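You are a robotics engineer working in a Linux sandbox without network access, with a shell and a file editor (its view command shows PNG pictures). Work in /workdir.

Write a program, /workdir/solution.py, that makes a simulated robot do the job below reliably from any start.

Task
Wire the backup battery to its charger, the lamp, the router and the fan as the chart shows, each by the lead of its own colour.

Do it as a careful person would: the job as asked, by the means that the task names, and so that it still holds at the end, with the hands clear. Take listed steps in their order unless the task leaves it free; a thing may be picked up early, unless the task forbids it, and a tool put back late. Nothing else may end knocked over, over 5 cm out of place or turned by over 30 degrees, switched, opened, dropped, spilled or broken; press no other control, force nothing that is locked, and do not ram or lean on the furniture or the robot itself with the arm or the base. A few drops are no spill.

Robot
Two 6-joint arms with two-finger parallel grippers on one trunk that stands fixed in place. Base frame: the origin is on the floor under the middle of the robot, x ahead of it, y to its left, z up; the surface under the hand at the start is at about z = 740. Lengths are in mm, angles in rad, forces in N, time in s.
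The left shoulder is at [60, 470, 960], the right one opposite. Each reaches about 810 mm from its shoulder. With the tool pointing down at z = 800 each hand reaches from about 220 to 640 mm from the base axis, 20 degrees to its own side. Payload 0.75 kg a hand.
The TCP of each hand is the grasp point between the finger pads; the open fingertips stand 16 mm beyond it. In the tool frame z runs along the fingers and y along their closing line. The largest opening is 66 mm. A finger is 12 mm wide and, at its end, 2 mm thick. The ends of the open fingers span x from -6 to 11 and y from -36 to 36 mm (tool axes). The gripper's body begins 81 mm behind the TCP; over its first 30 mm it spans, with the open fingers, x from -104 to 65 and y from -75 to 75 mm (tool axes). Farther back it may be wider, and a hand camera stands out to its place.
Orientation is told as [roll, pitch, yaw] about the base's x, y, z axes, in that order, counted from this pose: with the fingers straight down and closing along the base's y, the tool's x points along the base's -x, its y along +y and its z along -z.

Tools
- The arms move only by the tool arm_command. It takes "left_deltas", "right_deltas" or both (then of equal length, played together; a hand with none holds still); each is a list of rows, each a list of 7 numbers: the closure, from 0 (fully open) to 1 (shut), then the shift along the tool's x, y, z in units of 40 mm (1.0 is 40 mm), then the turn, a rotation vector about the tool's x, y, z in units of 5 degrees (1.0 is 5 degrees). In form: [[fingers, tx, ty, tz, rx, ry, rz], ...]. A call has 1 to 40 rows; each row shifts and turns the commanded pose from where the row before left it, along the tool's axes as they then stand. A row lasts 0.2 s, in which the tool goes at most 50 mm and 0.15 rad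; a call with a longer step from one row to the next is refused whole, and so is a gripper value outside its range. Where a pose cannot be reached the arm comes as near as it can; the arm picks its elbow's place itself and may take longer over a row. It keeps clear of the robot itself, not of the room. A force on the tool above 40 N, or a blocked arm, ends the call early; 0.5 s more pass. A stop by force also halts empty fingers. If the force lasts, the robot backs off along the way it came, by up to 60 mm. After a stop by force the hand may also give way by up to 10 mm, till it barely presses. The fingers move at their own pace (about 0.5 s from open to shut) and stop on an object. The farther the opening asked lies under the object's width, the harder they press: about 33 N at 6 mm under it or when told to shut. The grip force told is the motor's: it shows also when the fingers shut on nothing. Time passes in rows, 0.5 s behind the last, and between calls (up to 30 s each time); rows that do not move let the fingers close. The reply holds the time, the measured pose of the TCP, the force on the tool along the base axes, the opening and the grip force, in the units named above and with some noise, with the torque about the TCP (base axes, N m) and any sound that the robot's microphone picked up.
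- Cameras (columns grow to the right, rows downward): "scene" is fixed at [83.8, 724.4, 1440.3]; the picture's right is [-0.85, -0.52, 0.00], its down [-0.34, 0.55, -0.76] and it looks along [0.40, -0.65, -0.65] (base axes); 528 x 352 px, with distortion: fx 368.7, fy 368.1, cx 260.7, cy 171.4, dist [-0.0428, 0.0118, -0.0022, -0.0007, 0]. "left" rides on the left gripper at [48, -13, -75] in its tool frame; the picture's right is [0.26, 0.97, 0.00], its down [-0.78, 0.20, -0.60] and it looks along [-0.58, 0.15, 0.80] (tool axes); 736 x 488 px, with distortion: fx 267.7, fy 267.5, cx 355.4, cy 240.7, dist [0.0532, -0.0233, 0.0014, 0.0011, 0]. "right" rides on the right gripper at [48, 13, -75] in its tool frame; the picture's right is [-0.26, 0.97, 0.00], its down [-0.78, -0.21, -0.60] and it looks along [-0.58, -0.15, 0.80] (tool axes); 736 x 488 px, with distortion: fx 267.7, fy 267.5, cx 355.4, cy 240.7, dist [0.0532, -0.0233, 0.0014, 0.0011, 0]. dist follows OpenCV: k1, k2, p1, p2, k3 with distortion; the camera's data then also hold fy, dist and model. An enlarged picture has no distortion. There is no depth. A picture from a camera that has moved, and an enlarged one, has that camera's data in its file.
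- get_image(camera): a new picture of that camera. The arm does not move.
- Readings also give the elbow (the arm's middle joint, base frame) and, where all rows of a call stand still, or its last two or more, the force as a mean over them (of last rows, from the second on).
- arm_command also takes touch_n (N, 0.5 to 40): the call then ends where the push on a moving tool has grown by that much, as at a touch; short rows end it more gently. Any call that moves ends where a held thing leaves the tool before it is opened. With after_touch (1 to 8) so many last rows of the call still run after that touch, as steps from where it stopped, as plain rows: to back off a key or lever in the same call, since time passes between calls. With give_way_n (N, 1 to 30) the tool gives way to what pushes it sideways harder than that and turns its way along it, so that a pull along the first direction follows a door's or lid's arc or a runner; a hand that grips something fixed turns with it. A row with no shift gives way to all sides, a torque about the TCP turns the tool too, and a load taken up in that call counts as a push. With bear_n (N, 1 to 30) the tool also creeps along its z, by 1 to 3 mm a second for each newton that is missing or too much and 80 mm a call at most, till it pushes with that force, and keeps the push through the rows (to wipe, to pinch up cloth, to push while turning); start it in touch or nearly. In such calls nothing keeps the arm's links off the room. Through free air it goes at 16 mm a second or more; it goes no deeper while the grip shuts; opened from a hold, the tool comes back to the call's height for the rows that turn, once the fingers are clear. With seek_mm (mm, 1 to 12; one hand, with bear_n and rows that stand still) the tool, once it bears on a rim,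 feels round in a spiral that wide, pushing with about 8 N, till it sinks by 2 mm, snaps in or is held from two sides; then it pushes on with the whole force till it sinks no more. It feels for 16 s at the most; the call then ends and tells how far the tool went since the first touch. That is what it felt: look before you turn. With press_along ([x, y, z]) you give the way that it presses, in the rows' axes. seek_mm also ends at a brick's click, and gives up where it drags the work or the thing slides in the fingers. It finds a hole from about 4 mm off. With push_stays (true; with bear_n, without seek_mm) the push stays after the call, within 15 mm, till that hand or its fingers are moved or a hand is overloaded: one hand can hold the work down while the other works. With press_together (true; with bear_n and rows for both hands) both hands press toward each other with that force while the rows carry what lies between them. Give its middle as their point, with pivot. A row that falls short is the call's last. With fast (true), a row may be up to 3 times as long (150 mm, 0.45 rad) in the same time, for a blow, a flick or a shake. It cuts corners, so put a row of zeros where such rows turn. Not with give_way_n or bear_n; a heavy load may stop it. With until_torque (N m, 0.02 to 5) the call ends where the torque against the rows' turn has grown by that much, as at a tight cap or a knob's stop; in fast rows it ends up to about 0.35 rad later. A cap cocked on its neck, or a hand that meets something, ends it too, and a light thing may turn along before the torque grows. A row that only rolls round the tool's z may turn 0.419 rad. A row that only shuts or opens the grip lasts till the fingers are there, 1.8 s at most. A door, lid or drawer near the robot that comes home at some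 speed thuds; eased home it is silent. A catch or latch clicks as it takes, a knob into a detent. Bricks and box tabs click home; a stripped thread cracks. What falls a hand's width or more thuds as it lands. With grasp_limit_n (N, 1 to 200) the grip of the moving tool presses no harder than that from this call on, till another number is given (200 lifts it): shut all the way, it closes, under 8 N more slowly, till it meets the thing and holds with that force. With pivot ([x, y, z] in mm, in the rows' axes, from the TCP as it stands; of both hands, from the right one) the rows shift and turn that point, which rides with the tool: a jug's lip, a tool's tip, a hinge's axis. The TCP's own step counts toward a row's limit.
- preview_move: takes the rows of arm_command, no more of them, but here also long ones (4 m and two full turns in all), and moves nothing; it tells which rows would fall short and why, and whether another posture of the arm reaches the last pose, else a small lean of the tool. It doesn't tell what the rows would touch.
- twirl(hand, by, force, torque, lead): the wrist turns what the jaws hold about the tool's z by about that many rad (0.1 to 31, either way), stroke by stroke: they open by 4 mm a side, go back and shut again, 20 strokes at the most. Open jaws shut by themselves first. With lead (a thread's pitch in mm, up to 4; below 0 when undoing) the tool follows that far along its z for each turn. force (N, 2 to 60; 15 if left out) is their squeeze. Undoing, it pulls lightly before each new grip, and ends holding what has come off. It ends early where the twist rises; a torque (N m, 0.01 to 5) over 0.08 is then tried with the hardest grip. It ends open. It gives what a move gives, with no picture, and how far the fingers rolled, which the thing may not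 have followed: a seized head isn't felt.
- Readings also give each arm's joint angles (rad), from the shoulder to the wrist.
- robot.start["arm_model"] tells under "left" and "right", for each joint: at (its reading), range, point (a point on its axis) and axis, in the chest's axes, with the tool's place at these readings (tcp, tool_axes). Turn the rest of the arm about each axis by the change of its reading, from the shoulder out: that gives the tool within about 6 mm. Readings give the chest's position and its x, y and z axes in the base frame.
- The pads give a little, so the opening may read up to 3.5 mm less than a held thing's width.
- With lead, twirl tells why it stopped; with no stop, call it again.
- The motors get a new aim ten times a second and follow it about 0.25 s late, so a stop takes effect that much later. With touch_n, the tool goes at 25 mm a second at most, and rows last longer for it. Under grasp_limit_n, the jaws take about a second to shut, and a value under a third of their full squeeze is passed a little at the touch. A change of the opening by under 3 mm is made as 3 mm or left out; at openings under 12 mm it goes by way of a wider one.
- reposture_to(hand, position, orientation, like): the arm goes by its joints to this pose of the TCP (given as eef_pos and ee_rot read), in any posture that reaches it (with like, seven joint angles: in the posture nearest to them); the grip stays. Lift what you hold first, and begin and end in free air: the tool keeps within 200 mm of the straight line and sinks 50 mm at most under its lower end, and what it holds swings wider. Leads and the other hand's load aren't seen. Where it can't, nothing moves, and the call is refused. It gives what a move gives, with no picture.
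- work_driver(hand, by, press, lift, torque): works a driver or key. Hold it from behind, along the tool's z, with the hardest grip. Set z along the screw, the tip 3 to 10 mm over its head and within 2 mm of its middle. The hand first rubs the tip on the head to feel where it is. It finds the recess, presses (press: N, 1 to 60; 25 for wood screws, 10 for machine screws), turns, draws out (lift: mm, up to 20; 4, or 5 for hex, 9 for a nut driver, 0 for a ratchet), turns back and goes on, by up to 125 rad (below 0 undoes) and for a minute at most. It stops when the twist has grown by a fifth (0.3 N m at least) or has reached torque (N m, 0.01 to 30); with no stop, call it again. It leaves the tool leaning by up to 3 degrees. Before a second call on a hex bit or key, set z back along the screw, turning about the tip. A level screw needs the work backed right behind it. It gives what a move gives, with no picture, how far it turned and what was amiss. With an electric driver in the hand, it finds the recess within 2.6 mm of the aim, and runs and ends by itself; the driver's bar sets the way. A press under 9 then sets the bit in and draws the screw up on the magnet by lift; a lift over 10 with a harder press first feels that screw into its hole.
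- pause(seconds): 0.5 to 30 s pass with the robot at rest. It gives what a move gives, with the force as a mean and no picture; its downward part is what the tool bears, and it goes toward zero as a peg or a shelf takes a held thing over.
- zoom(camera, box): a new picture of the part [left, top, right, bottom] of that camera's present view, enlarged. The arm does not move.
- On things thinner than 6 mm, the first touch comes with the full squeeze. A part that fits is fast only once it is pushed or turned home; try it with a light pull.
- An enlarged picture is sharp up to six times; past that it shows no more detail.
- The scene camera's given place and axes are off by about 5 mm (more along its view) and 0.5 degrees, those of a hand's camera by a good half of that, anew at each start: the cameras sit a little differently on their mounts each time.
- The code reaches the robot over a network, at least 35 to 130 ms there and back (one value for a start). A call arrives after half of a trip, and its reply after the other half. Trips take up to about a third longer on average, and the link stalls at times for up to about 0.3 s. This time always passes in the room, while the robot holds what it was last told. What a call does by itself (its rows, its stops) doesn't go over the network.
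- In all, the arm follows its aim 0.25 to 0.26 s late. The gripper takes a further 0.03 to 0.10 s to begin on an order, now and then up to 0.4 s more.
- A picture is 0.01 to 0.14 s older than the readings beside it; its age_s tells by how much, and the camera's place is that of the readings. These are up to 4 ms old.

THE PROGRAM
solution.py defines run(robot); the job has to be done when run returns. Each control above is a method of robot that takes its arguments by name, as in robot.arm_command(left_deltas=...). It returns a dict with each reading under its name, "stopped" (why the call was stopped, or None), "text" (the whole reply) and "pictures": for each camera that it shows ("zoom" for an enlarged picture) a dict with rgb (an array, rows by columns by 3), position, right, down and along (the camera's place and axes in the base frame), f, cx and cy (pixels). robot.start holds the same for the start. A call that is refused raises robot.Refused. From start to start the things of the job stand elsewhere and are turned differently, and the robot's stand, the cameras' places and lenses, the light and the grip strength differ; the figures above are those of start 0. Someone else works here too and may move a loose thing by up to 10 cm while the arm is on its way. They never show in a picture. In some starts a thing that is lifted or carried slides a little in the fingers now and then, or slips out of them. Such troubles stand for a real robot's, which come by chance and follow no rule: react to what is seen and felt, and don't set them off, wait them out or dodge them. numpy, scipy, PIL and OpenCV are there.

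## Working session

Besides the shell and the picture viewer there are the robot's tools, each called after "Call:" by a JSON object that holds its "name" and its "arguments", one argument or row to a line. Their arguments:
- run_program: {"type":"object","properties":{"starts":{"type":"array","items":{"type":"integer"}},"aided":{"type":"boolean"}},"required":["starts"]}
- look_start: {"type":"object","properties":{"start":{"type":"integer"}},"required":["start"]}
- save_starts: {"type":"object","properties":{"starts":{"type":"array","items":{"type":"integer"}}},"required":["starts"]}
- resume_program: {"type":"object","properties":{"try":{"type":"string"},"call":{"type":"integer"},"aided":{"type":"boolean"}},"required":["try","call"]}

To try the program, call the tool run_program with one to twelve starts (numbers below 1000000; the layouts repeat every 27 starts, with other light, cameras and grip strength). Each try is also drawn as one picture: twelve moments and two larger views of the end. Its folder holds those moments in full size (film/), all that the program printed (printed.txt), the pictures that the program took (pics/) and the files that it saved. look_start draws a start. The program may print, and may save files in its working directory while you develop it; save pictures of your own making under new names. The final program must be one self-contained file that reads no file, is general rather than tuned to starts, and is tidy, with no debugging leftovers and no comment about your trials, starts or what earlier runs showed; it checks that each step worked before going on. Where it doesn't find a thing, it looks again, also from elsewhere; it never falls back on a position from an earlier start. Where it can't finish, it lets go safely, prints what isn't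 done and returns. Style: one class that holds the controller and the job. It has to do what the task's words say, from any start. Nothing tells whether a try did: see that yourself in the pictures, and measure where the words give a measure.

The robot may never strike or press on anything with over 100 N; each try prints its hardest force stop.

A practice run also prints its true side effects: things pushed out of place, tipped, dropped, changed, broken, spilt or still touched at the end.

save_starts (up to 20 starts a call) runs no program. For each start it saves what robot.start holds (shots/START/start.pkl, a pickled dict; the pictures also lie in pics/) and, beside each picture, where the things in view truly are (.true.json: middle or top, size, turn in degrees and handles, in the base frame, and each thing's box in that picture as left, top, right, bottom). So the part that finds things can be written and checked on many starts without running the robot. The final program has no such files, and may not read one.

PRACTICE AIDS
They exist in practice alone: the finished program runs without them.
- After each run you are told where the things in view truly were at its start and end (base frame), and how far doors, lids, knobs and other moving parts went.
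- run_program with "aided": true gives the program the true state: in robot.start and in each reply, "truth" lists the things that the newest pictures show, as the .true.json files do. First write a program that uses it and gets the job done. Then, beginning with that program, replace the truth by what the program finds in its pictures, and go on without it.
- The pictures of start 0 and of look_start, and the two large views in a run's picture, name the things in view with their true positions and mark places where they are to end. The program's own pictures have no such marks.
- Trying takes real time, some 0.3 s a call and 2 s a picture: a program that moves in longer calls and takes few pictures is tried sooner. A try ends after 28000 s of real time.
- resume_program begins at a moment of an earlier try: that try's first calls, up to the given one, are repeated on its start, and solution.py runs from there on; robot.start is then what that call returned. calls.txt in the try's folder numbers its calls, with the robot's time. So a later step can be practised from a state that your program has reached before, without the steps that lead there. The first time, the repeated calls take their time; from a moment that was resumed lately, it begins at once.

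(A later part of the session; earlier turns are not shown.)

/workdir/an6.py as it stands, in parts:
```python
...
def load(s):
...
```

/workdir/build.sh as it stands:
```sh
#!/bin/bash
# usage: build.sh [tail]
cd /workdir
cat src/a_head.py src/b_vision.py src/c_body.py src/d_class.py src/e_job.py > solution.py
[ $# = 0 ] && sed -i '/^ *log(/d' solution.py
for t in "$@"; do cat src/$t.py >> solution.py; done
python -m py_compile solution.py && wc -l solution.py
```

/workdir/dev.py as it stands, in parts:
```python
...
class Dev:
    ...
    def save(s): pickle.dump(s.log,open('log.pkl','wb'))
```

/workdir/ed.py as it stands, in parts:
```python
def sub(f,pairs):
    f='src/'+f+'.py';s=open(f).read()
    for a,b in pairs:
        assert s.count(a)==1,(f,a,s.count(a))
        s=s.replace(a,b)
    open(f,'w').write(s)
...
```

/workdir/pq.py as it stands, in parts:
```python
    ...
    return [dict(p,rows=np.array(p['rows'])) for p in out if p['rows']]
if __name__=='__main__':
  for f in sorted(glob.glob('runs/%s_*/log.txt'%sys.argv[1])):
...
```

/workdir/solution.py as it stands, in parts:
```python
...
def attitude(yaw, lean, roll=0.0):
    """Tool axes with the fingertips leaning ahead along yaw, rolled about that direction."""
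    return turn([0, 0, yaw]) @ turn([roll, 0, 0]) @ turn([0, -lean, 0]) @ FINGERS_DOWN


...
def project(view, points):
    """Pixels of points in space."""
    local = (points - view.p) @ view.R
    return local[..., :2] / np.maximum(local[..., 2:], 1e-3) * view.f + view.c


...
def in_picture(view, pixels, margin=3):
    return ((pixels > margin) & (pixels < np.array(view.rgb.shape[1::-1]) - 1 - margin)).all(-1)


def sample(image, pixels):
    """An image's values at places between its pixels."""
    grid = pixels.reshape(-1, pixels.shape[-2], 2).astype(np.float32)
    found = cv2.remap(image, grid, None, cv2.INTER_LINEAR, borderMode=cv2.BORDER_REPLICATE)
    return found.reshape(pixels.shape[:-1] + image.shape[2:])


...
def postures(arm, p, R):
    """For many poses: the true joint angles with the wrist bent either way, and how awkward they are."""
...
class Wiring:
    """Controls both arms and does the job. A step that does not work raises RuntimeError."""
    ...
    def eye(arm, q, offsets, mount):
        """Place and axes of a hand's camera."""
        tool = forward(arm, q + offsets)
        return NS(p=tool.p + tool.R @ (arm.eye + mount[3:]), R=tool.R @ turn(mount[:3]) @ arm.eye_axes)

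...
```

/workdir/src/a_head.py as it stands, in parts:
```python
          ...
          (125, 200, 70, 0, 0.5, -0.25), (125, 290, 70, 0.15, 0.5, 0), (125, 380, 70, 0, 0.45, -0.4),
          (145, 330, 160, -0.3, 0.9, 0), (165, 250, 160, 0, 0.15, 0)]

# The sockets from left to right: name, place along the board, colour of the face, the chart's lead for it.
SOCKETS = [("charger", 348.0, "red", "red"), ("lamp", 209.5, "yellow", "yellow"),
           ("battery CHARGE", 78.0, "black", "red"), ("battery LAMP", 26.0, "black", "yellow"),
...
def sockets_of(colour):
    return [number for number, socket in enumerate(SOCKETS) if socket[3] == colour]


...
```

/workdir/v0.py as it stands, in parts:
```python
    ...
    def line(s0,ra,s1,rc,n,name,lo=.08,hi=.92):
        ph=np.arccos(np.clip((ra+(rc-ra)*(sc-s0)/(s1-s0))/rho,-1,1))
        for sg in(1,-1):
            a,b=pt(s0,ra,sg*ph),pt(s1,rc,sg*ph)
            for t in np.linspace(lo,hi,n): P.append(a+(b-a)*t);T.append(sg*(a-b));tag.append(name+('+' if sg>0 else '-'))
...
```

View /workdir/tmp/l16.png

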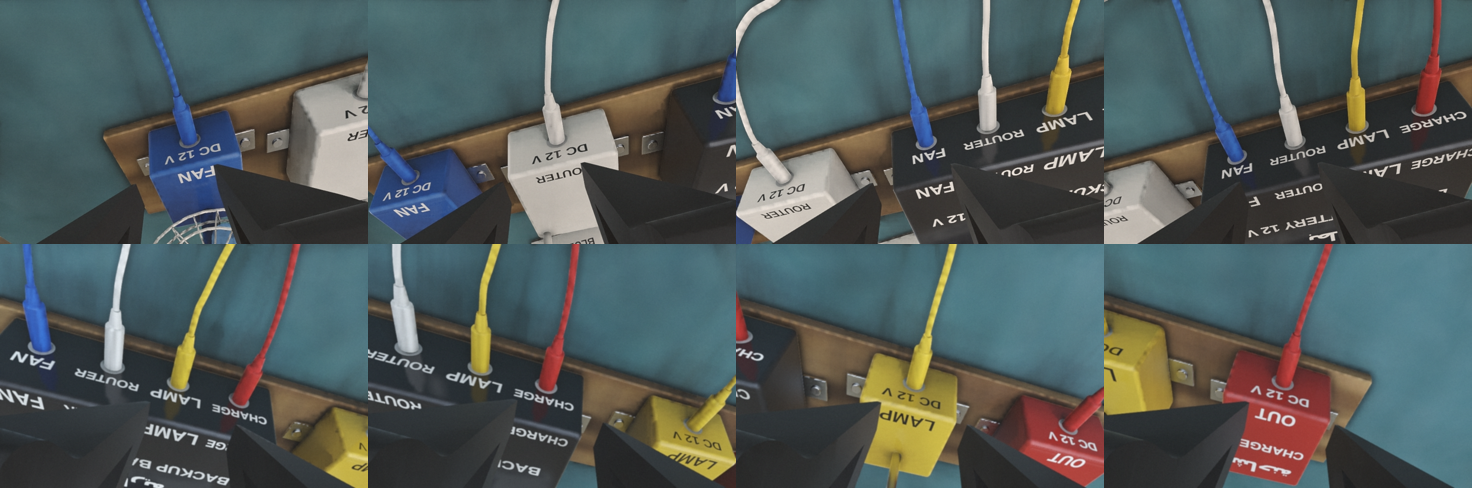

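View /workdir/runs/036_start270016/film.png

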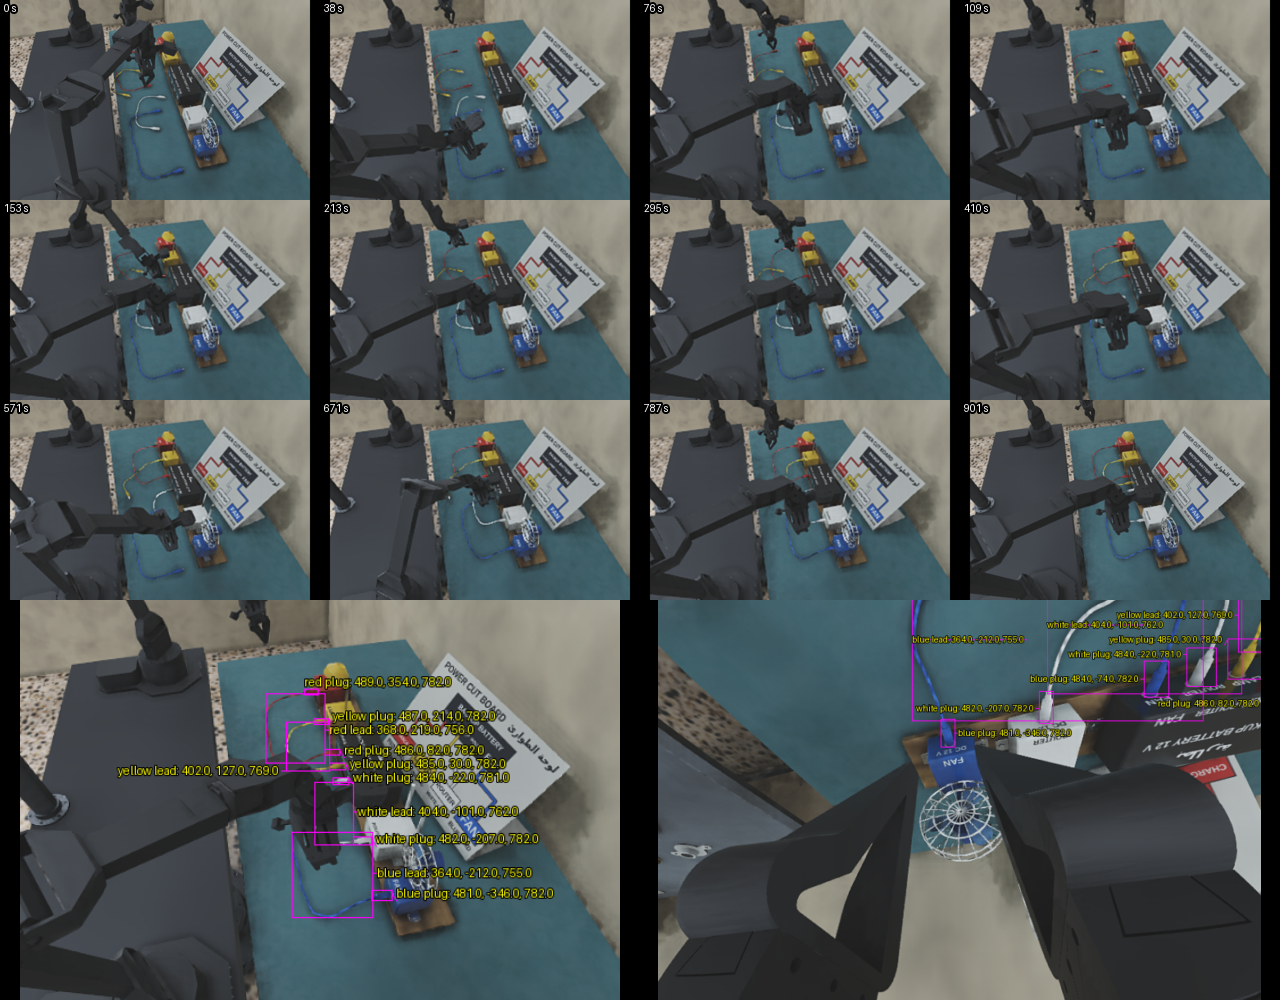

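```bash
cd /workdir && python - <<'E'
from PIL import Image
d='runs/036_start270016/pics/'
f=['060_left','063_left','198_left','288_left','524_left','531_right']
im=Image.new('RGB',(736*2,488*3))
for i,n in enumerate(f): im.paste(Image.open(d+n+'.png'),(i%2*736,i//2*488))
im.save('tmp/a.png')
E
ls runs/036_start270016/pics | grep -v png | head -3; cat src/dev.py
```

```text
000_left.json
000_right.json
000_scene.json


# ---- dev recorder
import pickle, time, sys, os
np.set_printoptions(precision=2, suppress=True, linewidth=220)
VIEWS=[]
_look=Wiring.look
def look(self,arm,*a,**k):
    v=_look(self,arm,*a,**k);v.marks=[];v.who=sys._getframe(1).f_code.co_name;v.hand=arm.hand;v.t=self.reply['t'];v.tool=self.tool(arm);v.done=set(self.filled);v.sockets=None if self.board is None else [self.socket(k) for k in range(8)];VIEWS.append(v)
    if len(VIEWS)>4: VIEWS[-5].rgb=VIEWS[-5].rgb.astype(np.uint8)
    return v
Wiring.look=look
_fp=fit_plug
def fit_plug(view,*a,**k):
    r=_fp(view,*a,**k)
    if r and hasattr(view,'marks'): view.marks.append((plug_outline(view,r.front,r.axis)[0],r.match));view.fp=(a,k)
    return r
_fr=fit_ring
def fit_ring(view,*a,**k):
    r=_fr(view,*a,**k)
    if r and hasattr(view,'marks') and (r.rim>.7 or view.who!='survey'): view.marks.append((project(view,r.centre+np.r_[spokes(r.normal,36)*RING,spokes(r.normal,12)*HOLE]),r.rim));view.fr=(a,k)
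    return r
fit_ring=fit_ring
_note=Wiring.note
def note(self,reply):
    _note(self,reply)
    for l in reply['text'].split('\n'):
        if not l.startswith(('t:','left_','right_','chest','left joints','right joints','stops so')): print('   >> t=%.0f'%reply['t'],l[:200])
Wiring.note=note
CALLS=[]
_send=Wiring.send
def send(self,arm,aims,*a,**k):
    q0,a0=arm.q,arm.aim;r=_send(self,arm,aims,*a,**k);f=sys._getframe(1);who=[]
    while f and len(who)<4: who.append(f.f_code.co_name);f=f.f_back
    h=arm.hand;R=self.reply
    CALLS.append(dict(hand=h,t=R['t'],who=who,q0=q0,a0=a0,q=arm.q,aim=aims[-1],ran=r,F=np.array(R[h+'_wrist_force']),T=np.array(R[h+'_wrist_torque']),J=forward(arm,arm.q).J,p=self.tool(arm).p,lag=arm.lag.copy(),snap='heard: snap' in R['text'],open=R[h+'_opening']))
    return r
Wiring.send=send
def dump():
    os.makedirs('ov',exist_ok=True)
    for i,v in enumerate(VIEWS):
        im=v.rgb.clip(0,255).astype(np.uint8);v.rgb=cv2.imencode('.jpg',im,[cv2.IMWRITE_JPEG_QUALITY,97,cv2.IMWRITE_JPEG_SAMPLING_FACTOR,cv2.IMWRITE_JPEG_SAMPLING_FACTOR_444])[1]
        for P,m in v.marks:
            if m>.55 or v.f>400:
                for u in P: cv2.circle(im,tuple(int(x) for x in np.clip(u,-1e4,1e4).round()),1 if v.f>400 else 0,(0,255,0) if m>.7 else (255,0,255),-1)
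        cv2.imwrite('ov/%03d_%s_%s_%d.jpg'%(i,v.who,v.hand[0],v.t),im[::-1,::-1,::-1],[cv2.IMWRITE_JPEG_QUALITY,92])
    pickle.dump(VIEWS,open('views.pkl','wb'));pickle.dump(CALLS,open('calls.pkl','wb'))
def log(*a,**k):
    print(*[y for x in a for y in (x if isinstance(x,tuple) else [x])],**k)
_hp=held_plug
def held_plug(view,*a):
    r=_hp(view,*a);view.hp=a;view.marks=[(plug_outline(view,r.front,r.axis)[0],r.match)] if r else [];return r
_run=run
def run(robot):
    import io,contextlib
    f=io.StringIO()
    try:
        with contextlib.redirect_stdout(f): _run(robot)
    finally:
        open('log.txt','w').write(f.getvalue());dump()
        print('\n'.join(l[:70] for l in f.getvalue().split('\n') if l.startswith(('The','DONE','Not','All')) or ('>>' in l and 'snap' not in l)))
```

View /workdir/tmp/a.png

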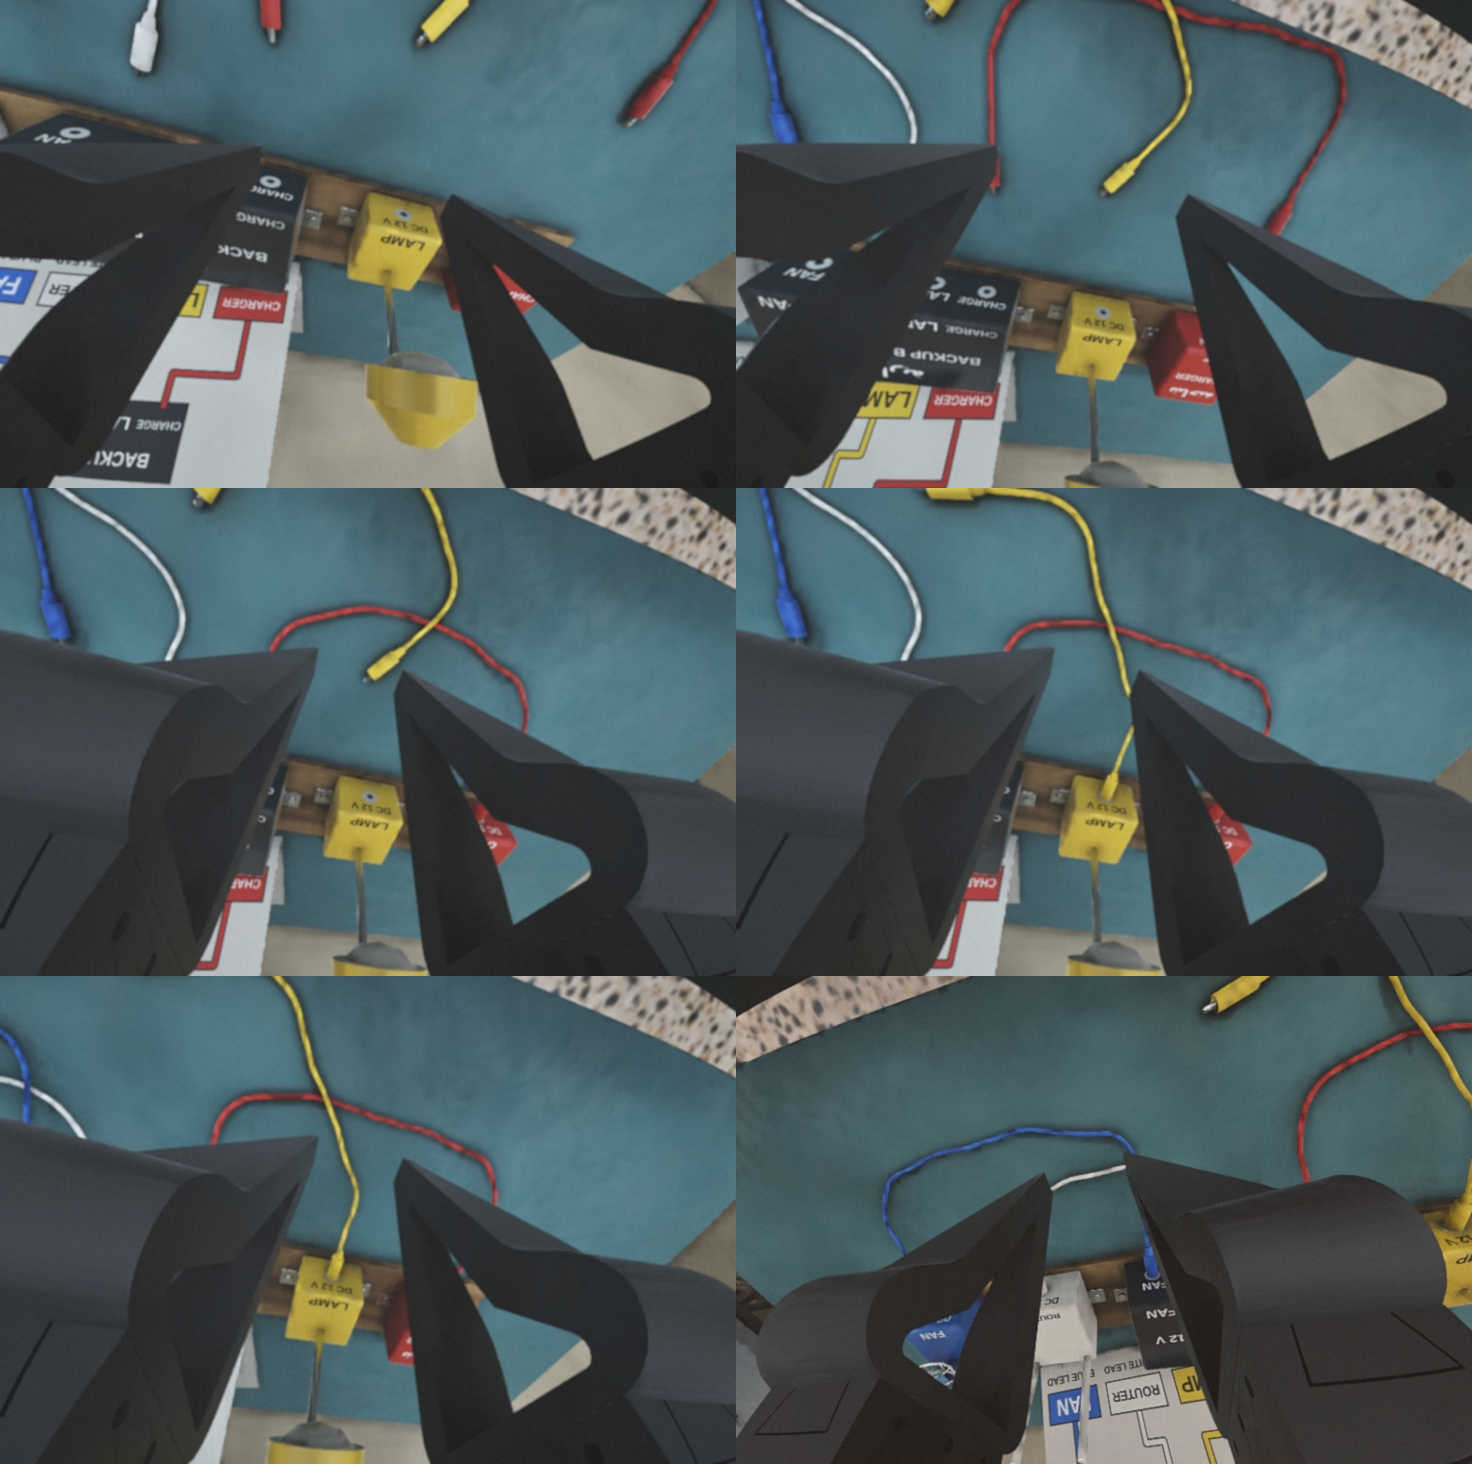

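```bash
cd /workdir && ls shots | head -40 | tr '\n' ' '; cat > cover.py <<'E'
import pickle,sys,numpy as np,cv2
from solution import *
class R: 
    Refused=Exception
    def __init__(s,k): s.start=pickle.load(open(f'shots/{k}/start.pkl','rb'))
def fingers(hand):
    n={'left':'288_left','right':'531_right'}[hand]
    im=cv2.imread(f'runs/036_start270016/pics/{n}.png')
    m=np.zeros(im.shape[:2],np.uint8)
    P={'left':[[(0,140),(140,170),(320,158),(240,488),(0,488)],[(400,182),(570,250),(736,300),(736,488),(440,488)]],
       'right':[[(315,195),(280,488),(0,488),(0,330),(170,275)],[(388,175),(736,240),(736,488),(470,488)]]}[hand]
    for p in P: cv2.fillPoly(m,[np.int32(p)],1)
    return m
def cover(w,spots,rng):
    x,y=np.meshgrid(np.arange(170,600,5),np.arange(-650,650,5),indexing='ij')
    P=np.stack([x,y,np.full(x.shape,746)],-1).astype(float);cnt=np.zeros(x.shape,int);fails=[]
    for (X,Y,Z,lean,yaw) in spots:
        arm=w.arms[Y<0]
        q,c=postures(arm,np.array([[X,Y,Z]],float),attitude(yaw,lean)[None])
        if c.min()==np.inf: fails.append((X,Y,lean));continue
        e=w.eye(arm,q[c[:,0].argmin(),0],0,arm.mount);v=NS(**vars(e),**vars(arm.lens),rgb=np.zeros((488,736,3)))
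        ok=np.ones(x.shape,bool);m=fingers(arm.hand)
        for d in ((25,0),(-25,0),(0,25),(0,-25),(18,18),(-18,18),(18,-18),(-18,-18)):
            px=project(v,P+[*d,0]);ok&=in_picture(v,px,12)&(sample(m,px)==0)&(abs(y+d[1]-Y)<280)
        cnt+=ok
    return cnt,fails
if __name__=='__main__':
    sets=[[(X,Y,940,l,0) for Y in (350,140,-140,-350) for X,l in vs] for vs in eval(sys.argv[1])]
    ims=[]
    for S in sets:
        for k in (0,16,5,9,20):
            w=Wiring(R(k));cnt,f=cover(w,S,None);print(k,f)
        im=cv2.applyColorMap(np.uint8(np.clip(cnt,0,5)*50),cv2.COLORMAP_VIRIDIS);im[cnt==0]=0
        im=cv2.resize(im,None,fx=4,fy=4,interpolation=0)
        for X in range(200,600,100): cv2.line(im,(0,(X-170)*4//5),(2000,(X-170)*4//5),(0,0,255));cv2.putText(im,str(X),(2,(X-170)*4//5),0,.4,(255,255,255))
        for Y in range(-600,650,200): cv2.putText(im,str(Y),((Y+650)*4//5,335),0,.4,(0,0,255))
        ims.append(im)
    cv2.imwrite('tmp/a.png',np.vstack(ims))
E
python cover.py "[((400,.1),(310,-.1),(440,.25)),((400,.1),(310,-.1),(440,.25),(270,-.35)),((400,.1),(300,-.2),(440,.25),(260,-.4))]"
```

```text
0 1 10 11 12 13 14 15 16 17 18 19 2 20 21 22 23 24 25 26 3 4 5 6 7 8 9 0 []
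16 []
5 []
9 []
20 []
0 []
16 []
5 []
9 []
20 []
0 []
16 []
5 []
9 []
20 []
```

View /workdir/tmp/a.png

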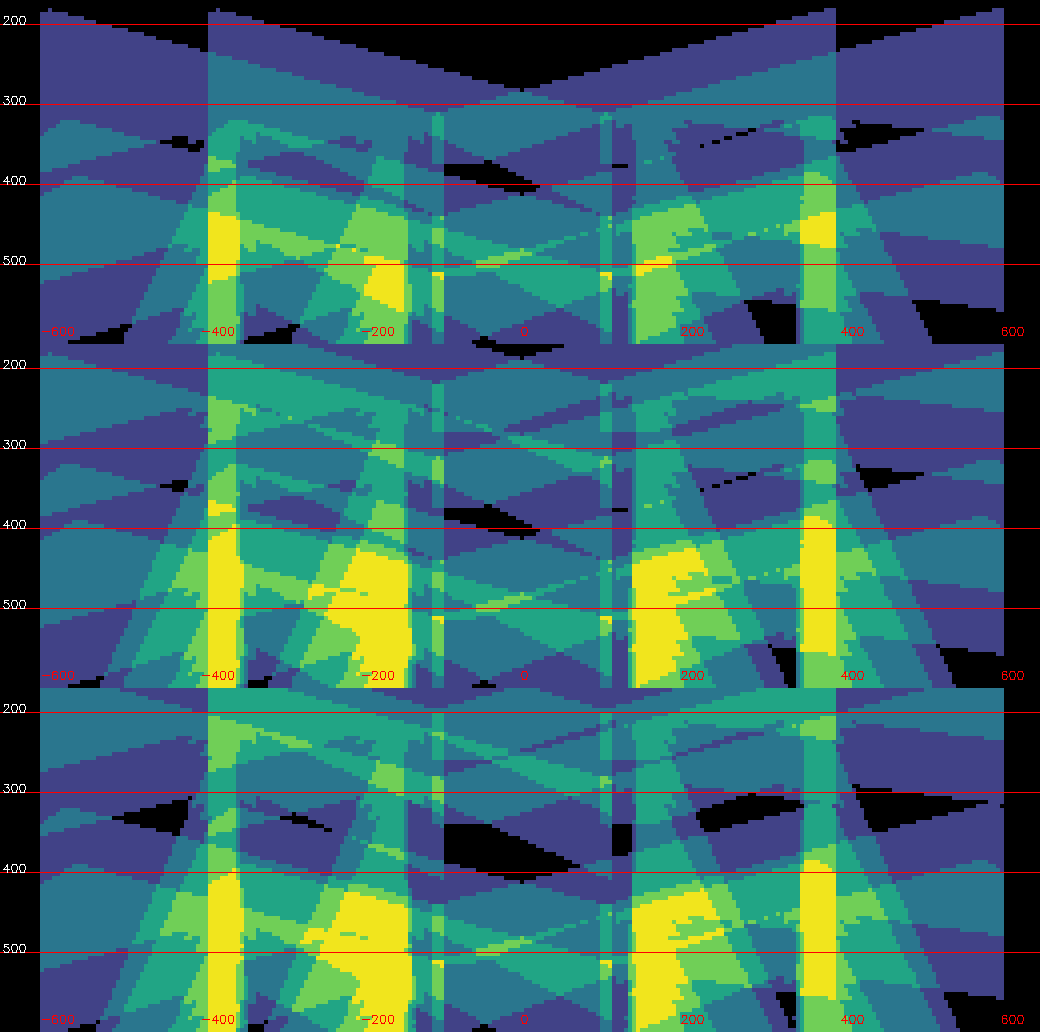

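```bash
cd /workdir && python cover.py "[((400,.1),(310,-.1),(440,.25),(355,0),(280,-.3)),((400,.1),(310,-.1),(440,.25),(350,0),(280,-.25))]" | tr '\n' ' '
```

```text
0 [] 16 [] 5 [] 9 [] 20 [] 0 [] 16 [] 5 [] 9 [] 20 [] 
```

View /workdir/tmp/a.png

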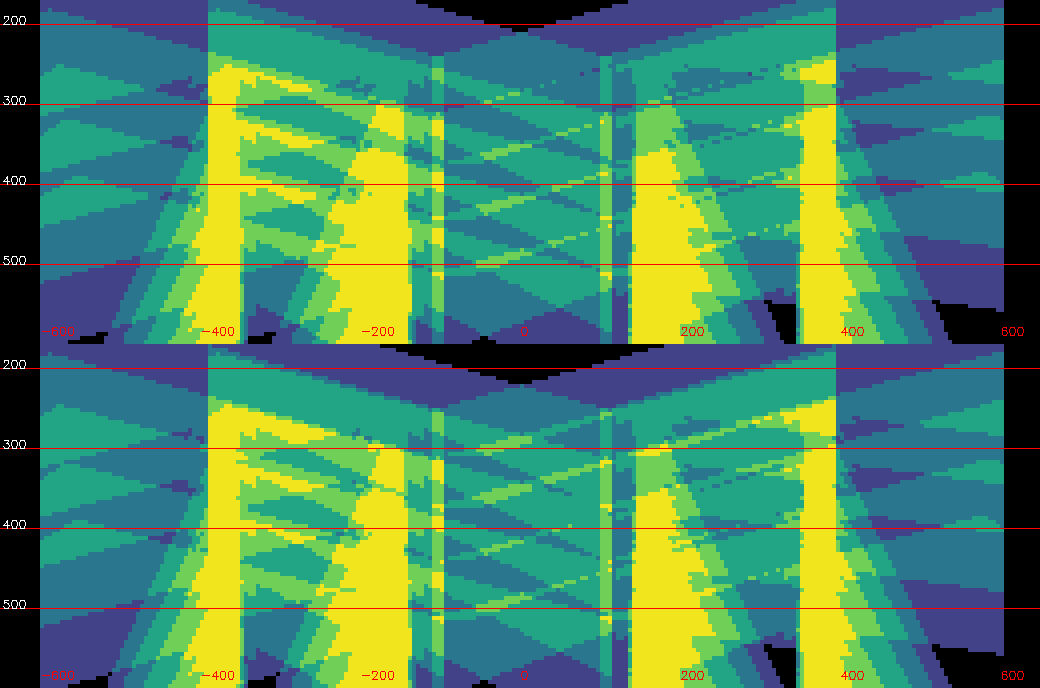

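```bash
cd /workdir && cp -r src bak/src_036 && grep -n "def wire" -A22 src/e_job.py; grep -n "def search" -A16 src/*.py | cut -c1-170; cat ed.py
```

```text
421:    def wire(self, colour):
422-        """Plugs in whichever ends of a lead are loose."""
423-        for _ in range(8):
424-            empty = [k for k in sockets_of(colour) if k not in self.filled]
425-            if not empty:
426-                return
427-            with self.attempt(f"The {colour} lead"):
428-                plugs = self.search(colour, empty)
429-                if len(plugs) < len(empty) and any(map(self.secure, empty)):
430-                    continue
431-                if not plugs:
432-                    self.setbacks += 1
433-                    return print(f"The {colour} lead: no loose plug is to be seen.")
434-                self.advance(plugs, empty)
435-
436-    def free_hands(self):
437-        """Puts down whatever a hand still holds, clear of the board, and lifts the hands off the table."""
438-        for arm in self.arms:
439-            if arm.jaws == SHUT and self.opening(arm) > 1:
440-                tool, inward = self.tool(arm), heading(self.board[3])
441-                spot = tool.p - inward * max(0, 90 - (self.board[:3] - tool.p) @ inward)
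442-                with suppress(*self.troubles):
443-                    self.shift(arm, spot, tool.R, 5, free=False)
src/e_job.py:9:    def search(self, colour, numbers):
src/e_job.py-10-        """Looks over the table, beginning near some sockets, till it has seen a loose plug for each of them."""
src/e_job.py-11-        y, found = np.mean([self.socket(k)[0][1] for k in numbers]), []
src/e_job.py-12-        for side_y, (x, lean) in sorted(product((350, 140, -140, -350), ((400, 0.1), (310, -0.1), (440, 0.25))),
src/e_job.py-13-                                        key=lambda spot: abs(spot[0] - y)):
src/e_job.py-14-            arm = self.use(self.arms[side_y < 0])
src/e_job.py-15-            if self.go(arm, self.elsewhere() + [x, side_y, TABLE + 200], attitude(0, lean)):
src/e_job.py-16-                for plug in self.loose_plugs(self.look(arm), colour, (160, side_y - 280), (660, side_y + 280)):
src/e_job.py-17-                    if plug.match > 0.7 and all(np.linalg.norm(middle_of(plug) - middle_of(p)) > 12 for p in found):
src/e_job.py-18-                        found.append(plug)
src/e_job.py-19-            if len(found) >= len(numbers):
src/e_job.py-20-                break
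src/e_job.py-21-        return sorted(found, key=lambda plug: -plug.match)[:len(numbers)]
src/e_job.py-22-
src/e_job.py-23-    def elsewhere(self):
src/e_job.py-24-        """A shift of the viewpoint that changes with each setback."""
src/e_job.py-25-        return np.array([0, (0, 45, -45)[self.setbacks % 3], 0])
def sub(f,pairs):
    f='src/'+f+'.py';s=open(f).read()
    for a,b in pairs:
        assert s.count(a)==1,(f,a,s.count(a))
        s=s.replace(a,b)
    open(f,'w').write(s)
def method(f,name,text):
    """replace a def (function or method) by text"""
    import re
    f='src/'+f+'.py';s=open(f).read()
    m=re.search(r'^( *)def %s\(.*\n(?:(?:\1 +.*)?\n)*'%name,s,re.M);old=m[0].rstrip('\n')
    open(f,'w').write(s.replace(old,text.strip('\n')))
```

```bash
cd /workdir && python - <<'E'
from ed import *
sub('e_job',[("""        for side_y, (x, lean) in sorted(product((350, 140, -140, -350), ((400, 0.1), (310, -0.1), (440, 0.25))),
                                        key=lambda spot: abs(spot[0] - y)):
""","""        for side_y, (x, lean) in sorted(product(*SEARCH), key=lambda spot: abs(spot[0] - y)):
"""),
("""        for _ in range(8):
            empty = [k for k in sockets_of(colour) if k not in self.filled]
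            if not empty:
""","""        vain_searches = 0
        for _ in range(8):
            empty = [k for k in sockets_of(colour) if k not in self.filled]
            if not empty or vain_searches == 3:
"""),
("""                    self.setbacks += 1
                    return print(f"The {colour} lead: no loose plug is to be seen.")
""","""                    vain_searches += 1
                    raise RuntimeError("no loose plug is to be seen")
""")])
sub('a_head',[("""(165, 250, 160, 0, 0.15, 0)]
""","""(165, 250, 160, 0, 0.15, 0)]
# The views that cover the table between them: each y with each pair of x and lean.
SEARCH = (350, 140, -140, -350), ((400, 0.1), (310, -0.1), (440, 0.25), (355, 0.0), (278, -0.32))
""")])
E
./build.sh dev && python cover.py "[((278,-.32),)]" | tr '\n' ' '
```

```text
1474 solution.py
0 [] 16 [] 5 [] 9 [] 20 [] 
```

Call:
{"name": "run_program", "arguments": {
  "starts": [270016,270043,270070,270039,270037,270048]
}}

```text
start 270016: the program ran to its end; ended at 827 s after 519 calls; force stops 0; side effects: none; picture: runs/037_start270016/film.png
truly, at the start (base frame, mm): red lead middle [252.0, 213.0, 742.0]; red plug middle [358.0, 376.0, 746.0], turned -85.0 degrees; red plug middle [378.0, 67.0, 746.0], turned -83.0 degrees; yellow lead middle [234.0, 149.0, 744.0]; yellow plug middle [354.0, 189.0, 746.0], turned -121.0 degrees; yellow plug middle [256.0, 25.0, 746.0], turned -121.0 degrees; white lead middle [319.0, -85.0, 743.0]; white plug middle [361.0, -204.0, 746.0], turned -112.0 degrees; white plug middle [431.0, -27.0, 746.0], turned -112.0 degrees; blue lead middle [283.0, -267.0, 743.0]; blue plug middle [406.0, -415.0, 746.0], turned -87.0 degrees; blue plug middle [390.0, -107.0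, 746.0], turned -87.0 degrees
truly, at the end (base frame, mm): red lead middle [367.0, 221.0, 755.0]; red plug middle [489.0, 354.0, 782.0], turned -90.0 degrees; red plug middle [486.0, 82.0, 782.0], turned -91.0 degrees; yellow lead middle [404.0, 125.0, 769.0]; yellow plug middle [487.0, 214.0, 782.0], turned -91.0 degrees; yellow plug middle [485.0, 30.0, 782.0], turned -90.0 degrees; white lead middle [402.0, -114.0, 764.0]; white plug middle [483.0, -208.0, 781.0], turned -91.0 degrees; white plug middle [485.0, -22.0, 782.0], turned -91.0 degrees; blue lead middle [362.0, -212.0, 755.0]; blue plug middle [481.0, -346.0, 782.0], turned -90.0 degrees; blue plug middle [484.0, -74.0, 782.0], turned -91.0 degrees
The yellow lead: the plug is not where it was seen.
The yellow lead: something lies under the fingers.
All four leads are plugged in.

start 270043: the program ran to its end; ended at 777 s after 501 calls; force stops 1, the hardest at 40 N; side effects: none; picture: runs/037_start270043/film.png
truly, at the start (base frame, mm): red lead middle [252.0, 213.0, 742.0]; red plug middle [358.0, 376.0, 746.0], turned -85.0 degrees; red plug middle [378.0, 67.0, 746.0], turned -83.0 degrees; yellow lead middle [234.0, 149.0, 744.0]; yellow plug middle [354.0, 189.0, 746.0], turned -121.0 degrees; yellow plug middle [256.0, 25.0, 746.0], turned -121.0 degrees; white lead middle [319.0, -85.0, 743.0]; white plug middle [361.0, -204.0, 746.0], turned -112.0 degrees; white plug middle [431.0, -27.0, 746.0], turned -112.0 degrees; blue lead middle [283.0, -267.0, 743.0]; blue plug middle [406.0, -415.0, 746.0], turned -87.0 degrees; blue plug middle [390.0, -107.0, 746.0], turned -87.0 degrees
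truly, at the end (base frame, mm): red lead middle [389.0, 191.0, 755.0]; red plug middle [489.0, 354.0, 782.0], turned -90.0 degrees; red plug middle [486.0, 82.0, 782.0], turned -90.0 degrees; yellow lead middle [405.0, 127.0, 762.0]; yellow plug middle [487.0, 214.0, 782.0], turned -91.0 degrees; yellow plug middle [485.0, 30.0, 782.0], turned -90.0 degrees; white lead middle [403.0, -114.0, 765.0]; white plug middle [483.0, -208.0, 782.0], turned -91.0 degrees; white plug middle [485.0, -22.0, 782.0], turned -91.0 degrees; blue lead middle [362.0, -212.0, 755.0]; blue plug middle [481.0, -346.0, 782.0], turned -90.0 degrees; blue plug middle [484.0, -74.0, 781.0], turned -91.0 degrees
   >> t=459 stopped in row 3 (left hand): the force on the tool passed
All four leads are plugged in.

start 270070: the program ran to its end; ended at 735 s after 472 calls; force stops 0; side effects: none; picture: runs/037_start270070/film.png
truly, at the start (base frame, mm): red lead middle [252.0, 213.0, 742.0]; red plug middle [358.0, 376.0, 746.0], turned -85.0 degrees; red plug middle [378.0, 67.0, 746.0], turned -83.0 degrees; yellow lead middle [234.0, 149.0, 744.0]; yellow plug middle [354.0, 189.0, 746.0], turned -121.0 degrees; yellow plug middle [256.0, 25.0, 746.0], turned -121.0 degrees; white lead middle [319.0, -85.0, 743.0]; white plug middle [361.0, -204.0, 746.0], turned -112.0 degrees; white plug middle [431.0, -27.0, 746.0], turned -112.0 degrees; blue lead middle [283.0, -267.0, 743.0]; blue plug middle [406.0, -415.0, 746.0], turned -87.0 degrees; blue plug middle [390.0, -107.0, 746.0], turned -87.0 degrees
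truly, at the end (base frame, mm): red lead middle [367.0, 219.0, 755.0]; red plug middle [488.0, 354.0, 783.0], turned -91.0 degrees; red plug middle [486.0, 82.0, 781.0], turned -91.0 degrees; yellow lead middle [402.0, 127.0, 768.0]; yellow plug middle [487.0, 214.0, 782.0], turned -91.0 degrees; yellow plug middle [485.0, 30.0, 782.0], turned -91.0 degrees; white lead middle [403.0, -114.0, 763.0]; white plug middle [483.0, -208.0, 782.0], turned -91.0 degrees; white plug middle [485.0, -22.0, 781.0], turned -91.0 degrees; blue lead middle [362.0, -212.0, 755.0]; blue plug middle [481.0, -346.0, 781.0], turned -91.0 degrees; blue plug middle [484.0, -74.0, 781.0], turned -91.0 degrees
All four leads are plugged in.

start 270039: the program ran to its end; ended at 748 s after 479 calls; force stops 0; side effects: none; picture: runs/037_start270039/film.png
truly, at the start (base frame, mm): red lead middle [280.0, 226.0, 743.0]; red plug middle [366.0, 374.0, 746.0], turned -82.0 degrees; red plug middle [411.0, 67.0, 746.0], turned -82.0 degrees; yellow lead middle [240.0, 265.0, 743.0]; yellow plug middle [359.0, 303.0, 746.0], turned -121.0 degrees; yellow plug middle [261.0, 141.0, 747.0], turned -121.0 degrees; white lead middle [345.0, -87.0, 743.0]; white plug middle [390.0, -205.0, 746.0], turned -110.0 degrees; white plug middle [455.0, -26.0, 746.0], turned -110.0 degrees; blue lead middle [318.0, -137.0, 742.0]; blue plug middle [445.0, -282.0, 746.0], turned -85.0 degrees; blue plug middle [421.0, 26.0, 746.0], turned -85.0 degrees
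truly, at the end (base frame, mm): red lead middle [365.0, 330.0, 756.0]; red plug middle [464.0, 453.0, 781.0], turned -85.0 degrees; yellow lead middle [402.0, 214.0, 767.0]; yellow plug middle [476.0, 314.0, 781.0], turned -86.0 degrees; yellow plug middle [492.0, 130.0, 782.0], turned -85.0 degrees; white lead middle [423.0, -22.0, 768.0]; white plug middle [513.0, -107.0, 782.0], turned -85.0 degrees; white plug middle [497.0, 78.0, 781.0], turned -85.0 degrees; blue lead middle [393.0, -122.0, 755.0]; blue plug middle [525.0, -244.0, 782.0], turned -85.0 degrees; blue plug middle [501.0, 27.0, 782.0], turned -85.0 degrees
All four leads are plugged in.

start 270037: the program ran to its end; ended at 749 s after 455 calls; force stops 0; side effects: none; picture: runs/037_start270037/film.png
truly, at the start (base frame, mm): red lead middle [341.0, 249.0, 742.0]; red plug middle [450.0, 410.0, 746.0], turned -87.0 degrees; red plug middle [464.0, 100.0, 746.0], turned -85.0 degrees; yellow lead middle [297.0, 167.0, 744.0]; yellow plug middle [414.0, 200.0, 746.0], turned -127.0 degrees; yellow plug middle [314.0, 38.0, 746.0], turned -126.0 degrees; white lead middle [282.0, -187.0, 743.0]; white plug middle [353.0, -290.0, 746.0], turned -96.0 degrees; white plug middle [375.0, -102.0, 746.0], turned -97.0 degrees; blue lead middle [263.0, -181.0, 742.0]; blue plug middle [355.0, -351.0, 746.0], turned -98.0 degrees; blue plug middle [400.0, -44.0, 746.0], turned -98.0 degrees
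truly, at the end (base frame, mm): red lead middle [404.0, 233.0, 753.0]; red plug middle [537.0, 358.0, 781.0], turned -96.0 degrees; red plug middle [510.0, 88.0, 782.0], turned -96.0 degrees; yellow lead middle [433.0, 136.0, 767.0]; yellow plug middle [523.0, 219.0, 782.0], turned -96.0 degrees; yellow plug middle [505.0, 36.0, 781.0], turned -96.0 degrees; white lead middle [410.0, -100.0, 766.0]; white plug middle [481.0, -201.0, 782.0], turned -96.0 degrees; white plug middle [500.0, -16.0, 782.0], turned -96.0 degrees; blue lead middle [360.0, -194.0, 756.0]; blue plug middle [467.0, -338.0, 782.0], turned -95.0 degrees; blue plug middle [495.0, -68.0, 782.0], turned -96.0 degrees
All four leads are plugged in.

start 270048: the program ran to its end; ended at 694 s after 436 calls; force stops 0; side effects: none; picture: runs/037_start270048/film.png
truly, at the start (base frame, mm): red lead middle [242.0, 109.0, 742.0]; red plug middle [365.0, 258.0, 746.0], turned -93.0 degrees; red plug middle [348.0, -52.0, 746.0], turned -93.0 degrees; yellow lead middle [304.0, 158.0, 743.0]; yellow plug middle [426.0, 192.0, 746.0], turned -124.0 degrees; yellow plug middle [320.0, 33.0, 746.0], turned -124.0 degrees; white lead middle [297.0, -253.0, 744.0]; white plug middle [390.0, -339.0, 746.0], turned -86.0 degrees; white plug middle [371.0, -164.0, 747.0], turned -95.0 degrees; blue lead middle [324.0, -256.0, 743.0]; blue plug middle [429.0, -416.0, 746.0], turned -95.0 degrees; blue plug middle [448.0, -108.0, 746.0], turned -93.0 degrees
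truly, at the end (base frame, mm): red lead middle [398.0, 203.0, 759.0]; red plug middle [499.0, 338.0, 782.0], turned -92.0 degrees; red plug middle [489.0, 66.0, 781.0], turned -91.0 degrees; yellow lead middle [409.0, 111.0, 766.0]; yellow plug middle [494.0, 198.0, 782.0], turned -92.0 degrees; yellow plug middle [487.0, 14.0, 782.0], turned -92.0 degrees; white lead middle [401.0, -130.0, 763.0]; white plug middle [478.0, -224.0, 782.0], turned -92.0 degrees; white plug middle [485.0, -38.0, 782.0], turned -91.0 degrees; blue lead middle [357.0, -221.0, 755.0]; blue plug middle [473.0, -362.0, 782.0], turned -92.0 degrees; blue plug middle [483.0, -90.0, 782.0], turned -93.0 degrees
All four leads are plugged in.
```

```bash
cd /workdir && cat pl.py | head -30; python pl.py 037 270016 | cut -c1-200 | head -70; ls runs/037_start270016/ov | sed -n 30,75p | tr '\n' ' '
```

```text
import re,sys,glob,numpy as np
# compact log: pl.py run start [regex-from] [n]
f=glob.glob('runs/%03d_start%s/log.txt'%(int(sys.argv[1]),sys.argv[2]))[0];out=[];L=[]
for l in open(f):
    m=re.match(r'\s+\[\s*(\S+)\s+(\S+)\s+([^\]\s]+)\s*\] push (\S+) \[.*?\] \[(.*)\]',l)
    if m:
        if float(m[1])>-11.5: out.append('%.1f(%.1f,%.1f)%.0f/%.0f'%(float(m[1]),float(m[2]),float(m[3]),float(m[4]),np.linalg.norm([float(x) for x in m[5].split()])))
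    elif 'heard: snap' in l: out.append('SNAP')
    elif l.startswith('    ['): pass
    else:
        if out: L.append('   '+(' '.join(out) if 'SNAP' not in out or len(sys.argv)>5 else 'SNAP '+out[-1]));out=[]
        L.append(re.sub(r'\s+',' ',l.strip())[:200])
i=[k for k,l in enumerate(L) if re.search(sys.argv[3],l)][0] if len(sys.argv)>3 else 0
print('\n'.join(L[i:i+(int(sys.argv[4]) if len(sys.argv)>4 else 999)]))
27 [491.53 3.06 783.09 -0. ] [-0. 0.19 -0.91 -0.78 3.47 0.41] [ 0. 0. -0. 2.14 2.21 -1.64]
48 [492.57 2.75 782.74 -0.01] [-0.77 -0.52 0.59 2.37 1.64 3.47] [ 0. -0.01 -0. -5.23 0.4 4.94]
== 0 red left t 115.2 [365.53 376.13 746.24] [ 0.99 0.11 -0.01] 0.65 9.3 [ 0.59 0.07 2.68 1.27 -0.42 -0.66]
hover [363.83 375.73 746.08] moved [-1.72 -0.25 -0.25] 0.92
down [ 3.59 0.7 0.06 -1.12]
cross 0 [ 0.77 -0.39 -1.12] skew -0.0
grip 11.2 33.1
held [-10.25 -0.53 23.99] change [-1.03 -0.53 0.07] [ 1. 0. -0.01] 0.81
entry 0.2 0.2 [ 0.59 0.24 2.41 1.55 -0.48 -1.16]
held [-10.26 -0.28 24.07] change [ 0.05 0.24 -0.06] [ 1. 0.01 -0. ] 0.88
ring [-0.88 0.09 -1. ] 0.67 0.47
   SNAP 0.1(0.6,-0.2)13/25
== 2 red left t 197.3 [385.04 66.13 746.87] [ 1. 0.05 -0.01] 0.55 0.3 [ 1.12 0.6 1.63 -0.72 0.82 1.64]
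hover [383.38 65.94 747.39] moved [-1.65 -0.29 0.58] 0.98
down [ 1.65 0.17 -0.3 -0.8 ]
cross 0 [ 0.29 -1.03 -0.8 ] skew -0.0
grip 11.5 33.8
held [-11.95 -0.38 22.06] change [-0.3 -0.38 0.4 ] [ 1. 0.01 -0. ] 0.95
entry 0.1 0.0 [ 1.01 0.61 1.63 -0.73 0.72 1.51]
held [-11.82 -0.31 21.99] change [-0.14 0.07 -0.01] [1. 0. 0.] 0.96
ring [ 0.74 0.39 -0.83] 1.0 0.9
   SNAP -1.6(0.1,0.4)14/27
== 1 yellow left t 269.8 [335.57 195.47 746.41] [-0.81 0.58 -0. ] 0.55 21.1 [ 0.85 0.75 1.33 -0.14 1.59 2.9 ]
hover [358.64 179.19 747.93] moved [-1.41 1.05 1.36] 0.76
The yellow lead: the plug is not where it was seen.
== 1 yellow left t 298.7 [360.2 177.85 747.13] [ 0.83 -0.56 -0.01] 0.65 15.5 [ 0.86 0.23 2.38 0.99 -0.19 -0.77]
hover [357.7 179.01 746.57] moved [-2.55 1.05 0.09] 0.92
down [ 2.75 0.83 0.46 -1.49]
cross [-68. -46.] 0 [ 0.9 -0.95 -1.49] skew 0.0
grip 11.5 32.5
held [-9.76 -0.55 22.68] change [-2.22 -0.55 0.82] [ 1. 0. -0.06] 0.95
entry 1.3 -0.6 [ 0.64 0.37 2.4 0.08 -0.52 0.77]
held [-9.83 -0.64 22.9 ] change [ 0.2 -0.09 -0.13] [ 1. -0.01 0. ] 0.9
ring [-0.74 -0.42 -0.67] 0.79 0.69
   SNAP -0.7(0.2,0.1)12/30
== 3 yellow right t 378.8 [258.26 9.84 746.73] [ 0.25 -0.97 -0.02] -0.25 26.3 [1.13 0.66 1.44 0.21 0.85 2.33]
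hover [262.14 13.23 748.25] moved [3.93 3.4 1.49] 1.0
down [4.3 4.3 4.31 4.19]
The yellow lead: something lies under the fingers.
haul left t 416.0 [258.72 9.79 746.84] [ 0.24 -0.97 -0.01] [268.38 134.2 758.96] [293.9 241.35 766.96] 24.0 18.9
down [ 2.16 0.91 -0.38 -0.5 -0.52]
grip 2.2 33.4
== 3 yellow left t 461.7 [314.3 106.88 747.83] [ 0.79 -0.62 -0.01] 0.35 8.0 [ 1.03 0.33 2.05 -0.28 0.45 0.6 ]
hover [312.28 109.19 747.56] moved [-2.04 2.28 -0.17] 1.0
down [ 3.3 1.48 0.18 -0.76]
cross [19. 33.] 0 [ 0.65 -1.32 -0.76] skew 0.0
grip 11.5 32.6
held [-13.34 -0.37 18.04] change [-0.14 -0.37 -0.01] [ 1. -0. 0.01] 0.93
entry 1.2 -0.1 [ 0.98 0.72 1.35 -0.31 0.82 1.17]
held [-13.03 -0.5 17.49] change [-0.47 -0.13 0.42] [ 1. -0. -0.01] 0.97
ring [-0.35 -0.28 -0.27] 1.0 0.51
   SNAP -0.2(0.1,0.3)14/34
== 6 white right t 536.3 [ 367.19 -211.09 748.13] [ 0.93 -0.37 -0.02] 0.55 4.9 [ 1.02 0.37 2.06 2.33 -0.79 -1.14]
hover [ 366.57 -209.05 748.63] moved [-0.6 2.07 0.55] 0.93
down [2.12 0.52 0.52 0.49]
cross 0 [0.18 0.14 0.49] skew 0.0
grip 11.5 32.4
held [-12.29 0.37 22.36] change [0.15 0.37 0.33] [ 1. -0. -0.02] 0.88
entry 0.1 0.0 [ 0.84 0.37 2.09 2.12 -0.49 -1.42]
held [-12.27 0.32 22.33] change [-0.04 -0.05 0.01] [ 1. -0. 0.] 0.88
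ring [-0.46 -1.24 0.53] 1.0 0.69
   SNAP -1.7(0.1,0.4)7/23
== 4 white right t 604.9 [437.95 -30.59 747.76] [ 1. -0.05 -0.01] 0.55 0.8 [ 1.06 0.76 1.32 -0.64 0.9 1.47]
hover [438.62 -31.29 749.07] moved [ 0.68 -0.55 1.46] 0.97
down [2.9 1.27 1.3 1.37]
cross 0 [0.72 1.71 1.37] skew 0.0
grip 11.5 33.2
held [-11.43 0.24 22.03] change [-0.75 0.24 0.16] [ 1. -0.01 -0.02] 0.95
entry 0.3 0.2 [ 1.05 0.67 1.53 -0.73 0.61 1.65]
held [-11.25 0.22 21.88] change [-0.23 -0.02 0.03] [ 1. -0. -0.01] 0.93
029_measure_l_144.jpg 030_measure_l_147.jpg 031_sight_socket_l_150.jpg 032_search_l_189.jpg 033_search_l_192.jpg 034_search_l_194.jpg 035_search_l_197.jpg 036_hover_l_203.jpg 037_measure_l_219.jpg 038_measure_l_222.jpg 039_sight_socket_l_224.jpg 040_search_l_259.jpg 041_search_l_262.jpg 042_search_l_265.jpg 043_search_l_267.jpg 044_search_l_269.jpg 045_hover_l_278.jpg 046_search_l_288.jpg 047_search_l_291.jpg 048_search_l_293.jpg 049_search_l_296.jpg 050_search_l_298.jpg 051_hover_l_309.jpg 052_measure_l_326.jpg 053_measure_l_331.jpg 054_sight_socket_l_333.jpg 055_search_l_369.jpg 056_search_l_371.jpg 057_search_l_374.jpg 058_search_l_376.jpg 059_search_l_378.jpg 060_hover_r_389.jpg 061_search_l_413.jpg 062_search_l_416.jpg 063_haul_l_416.jpg 064_haul_l_416.jpg 065_haul_l_416.jpg 066_search_l_459.jpg 067_search_l_461.jpg 068_hover_l_468.jpg 069_measure_l_488.jpg 070_measure_l_492.jpg 071_sight_socket_l_494.jpg 072_search_r_536.jpg 073_hover_r_549.jpg 074_measure_r_565.jpg 
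```

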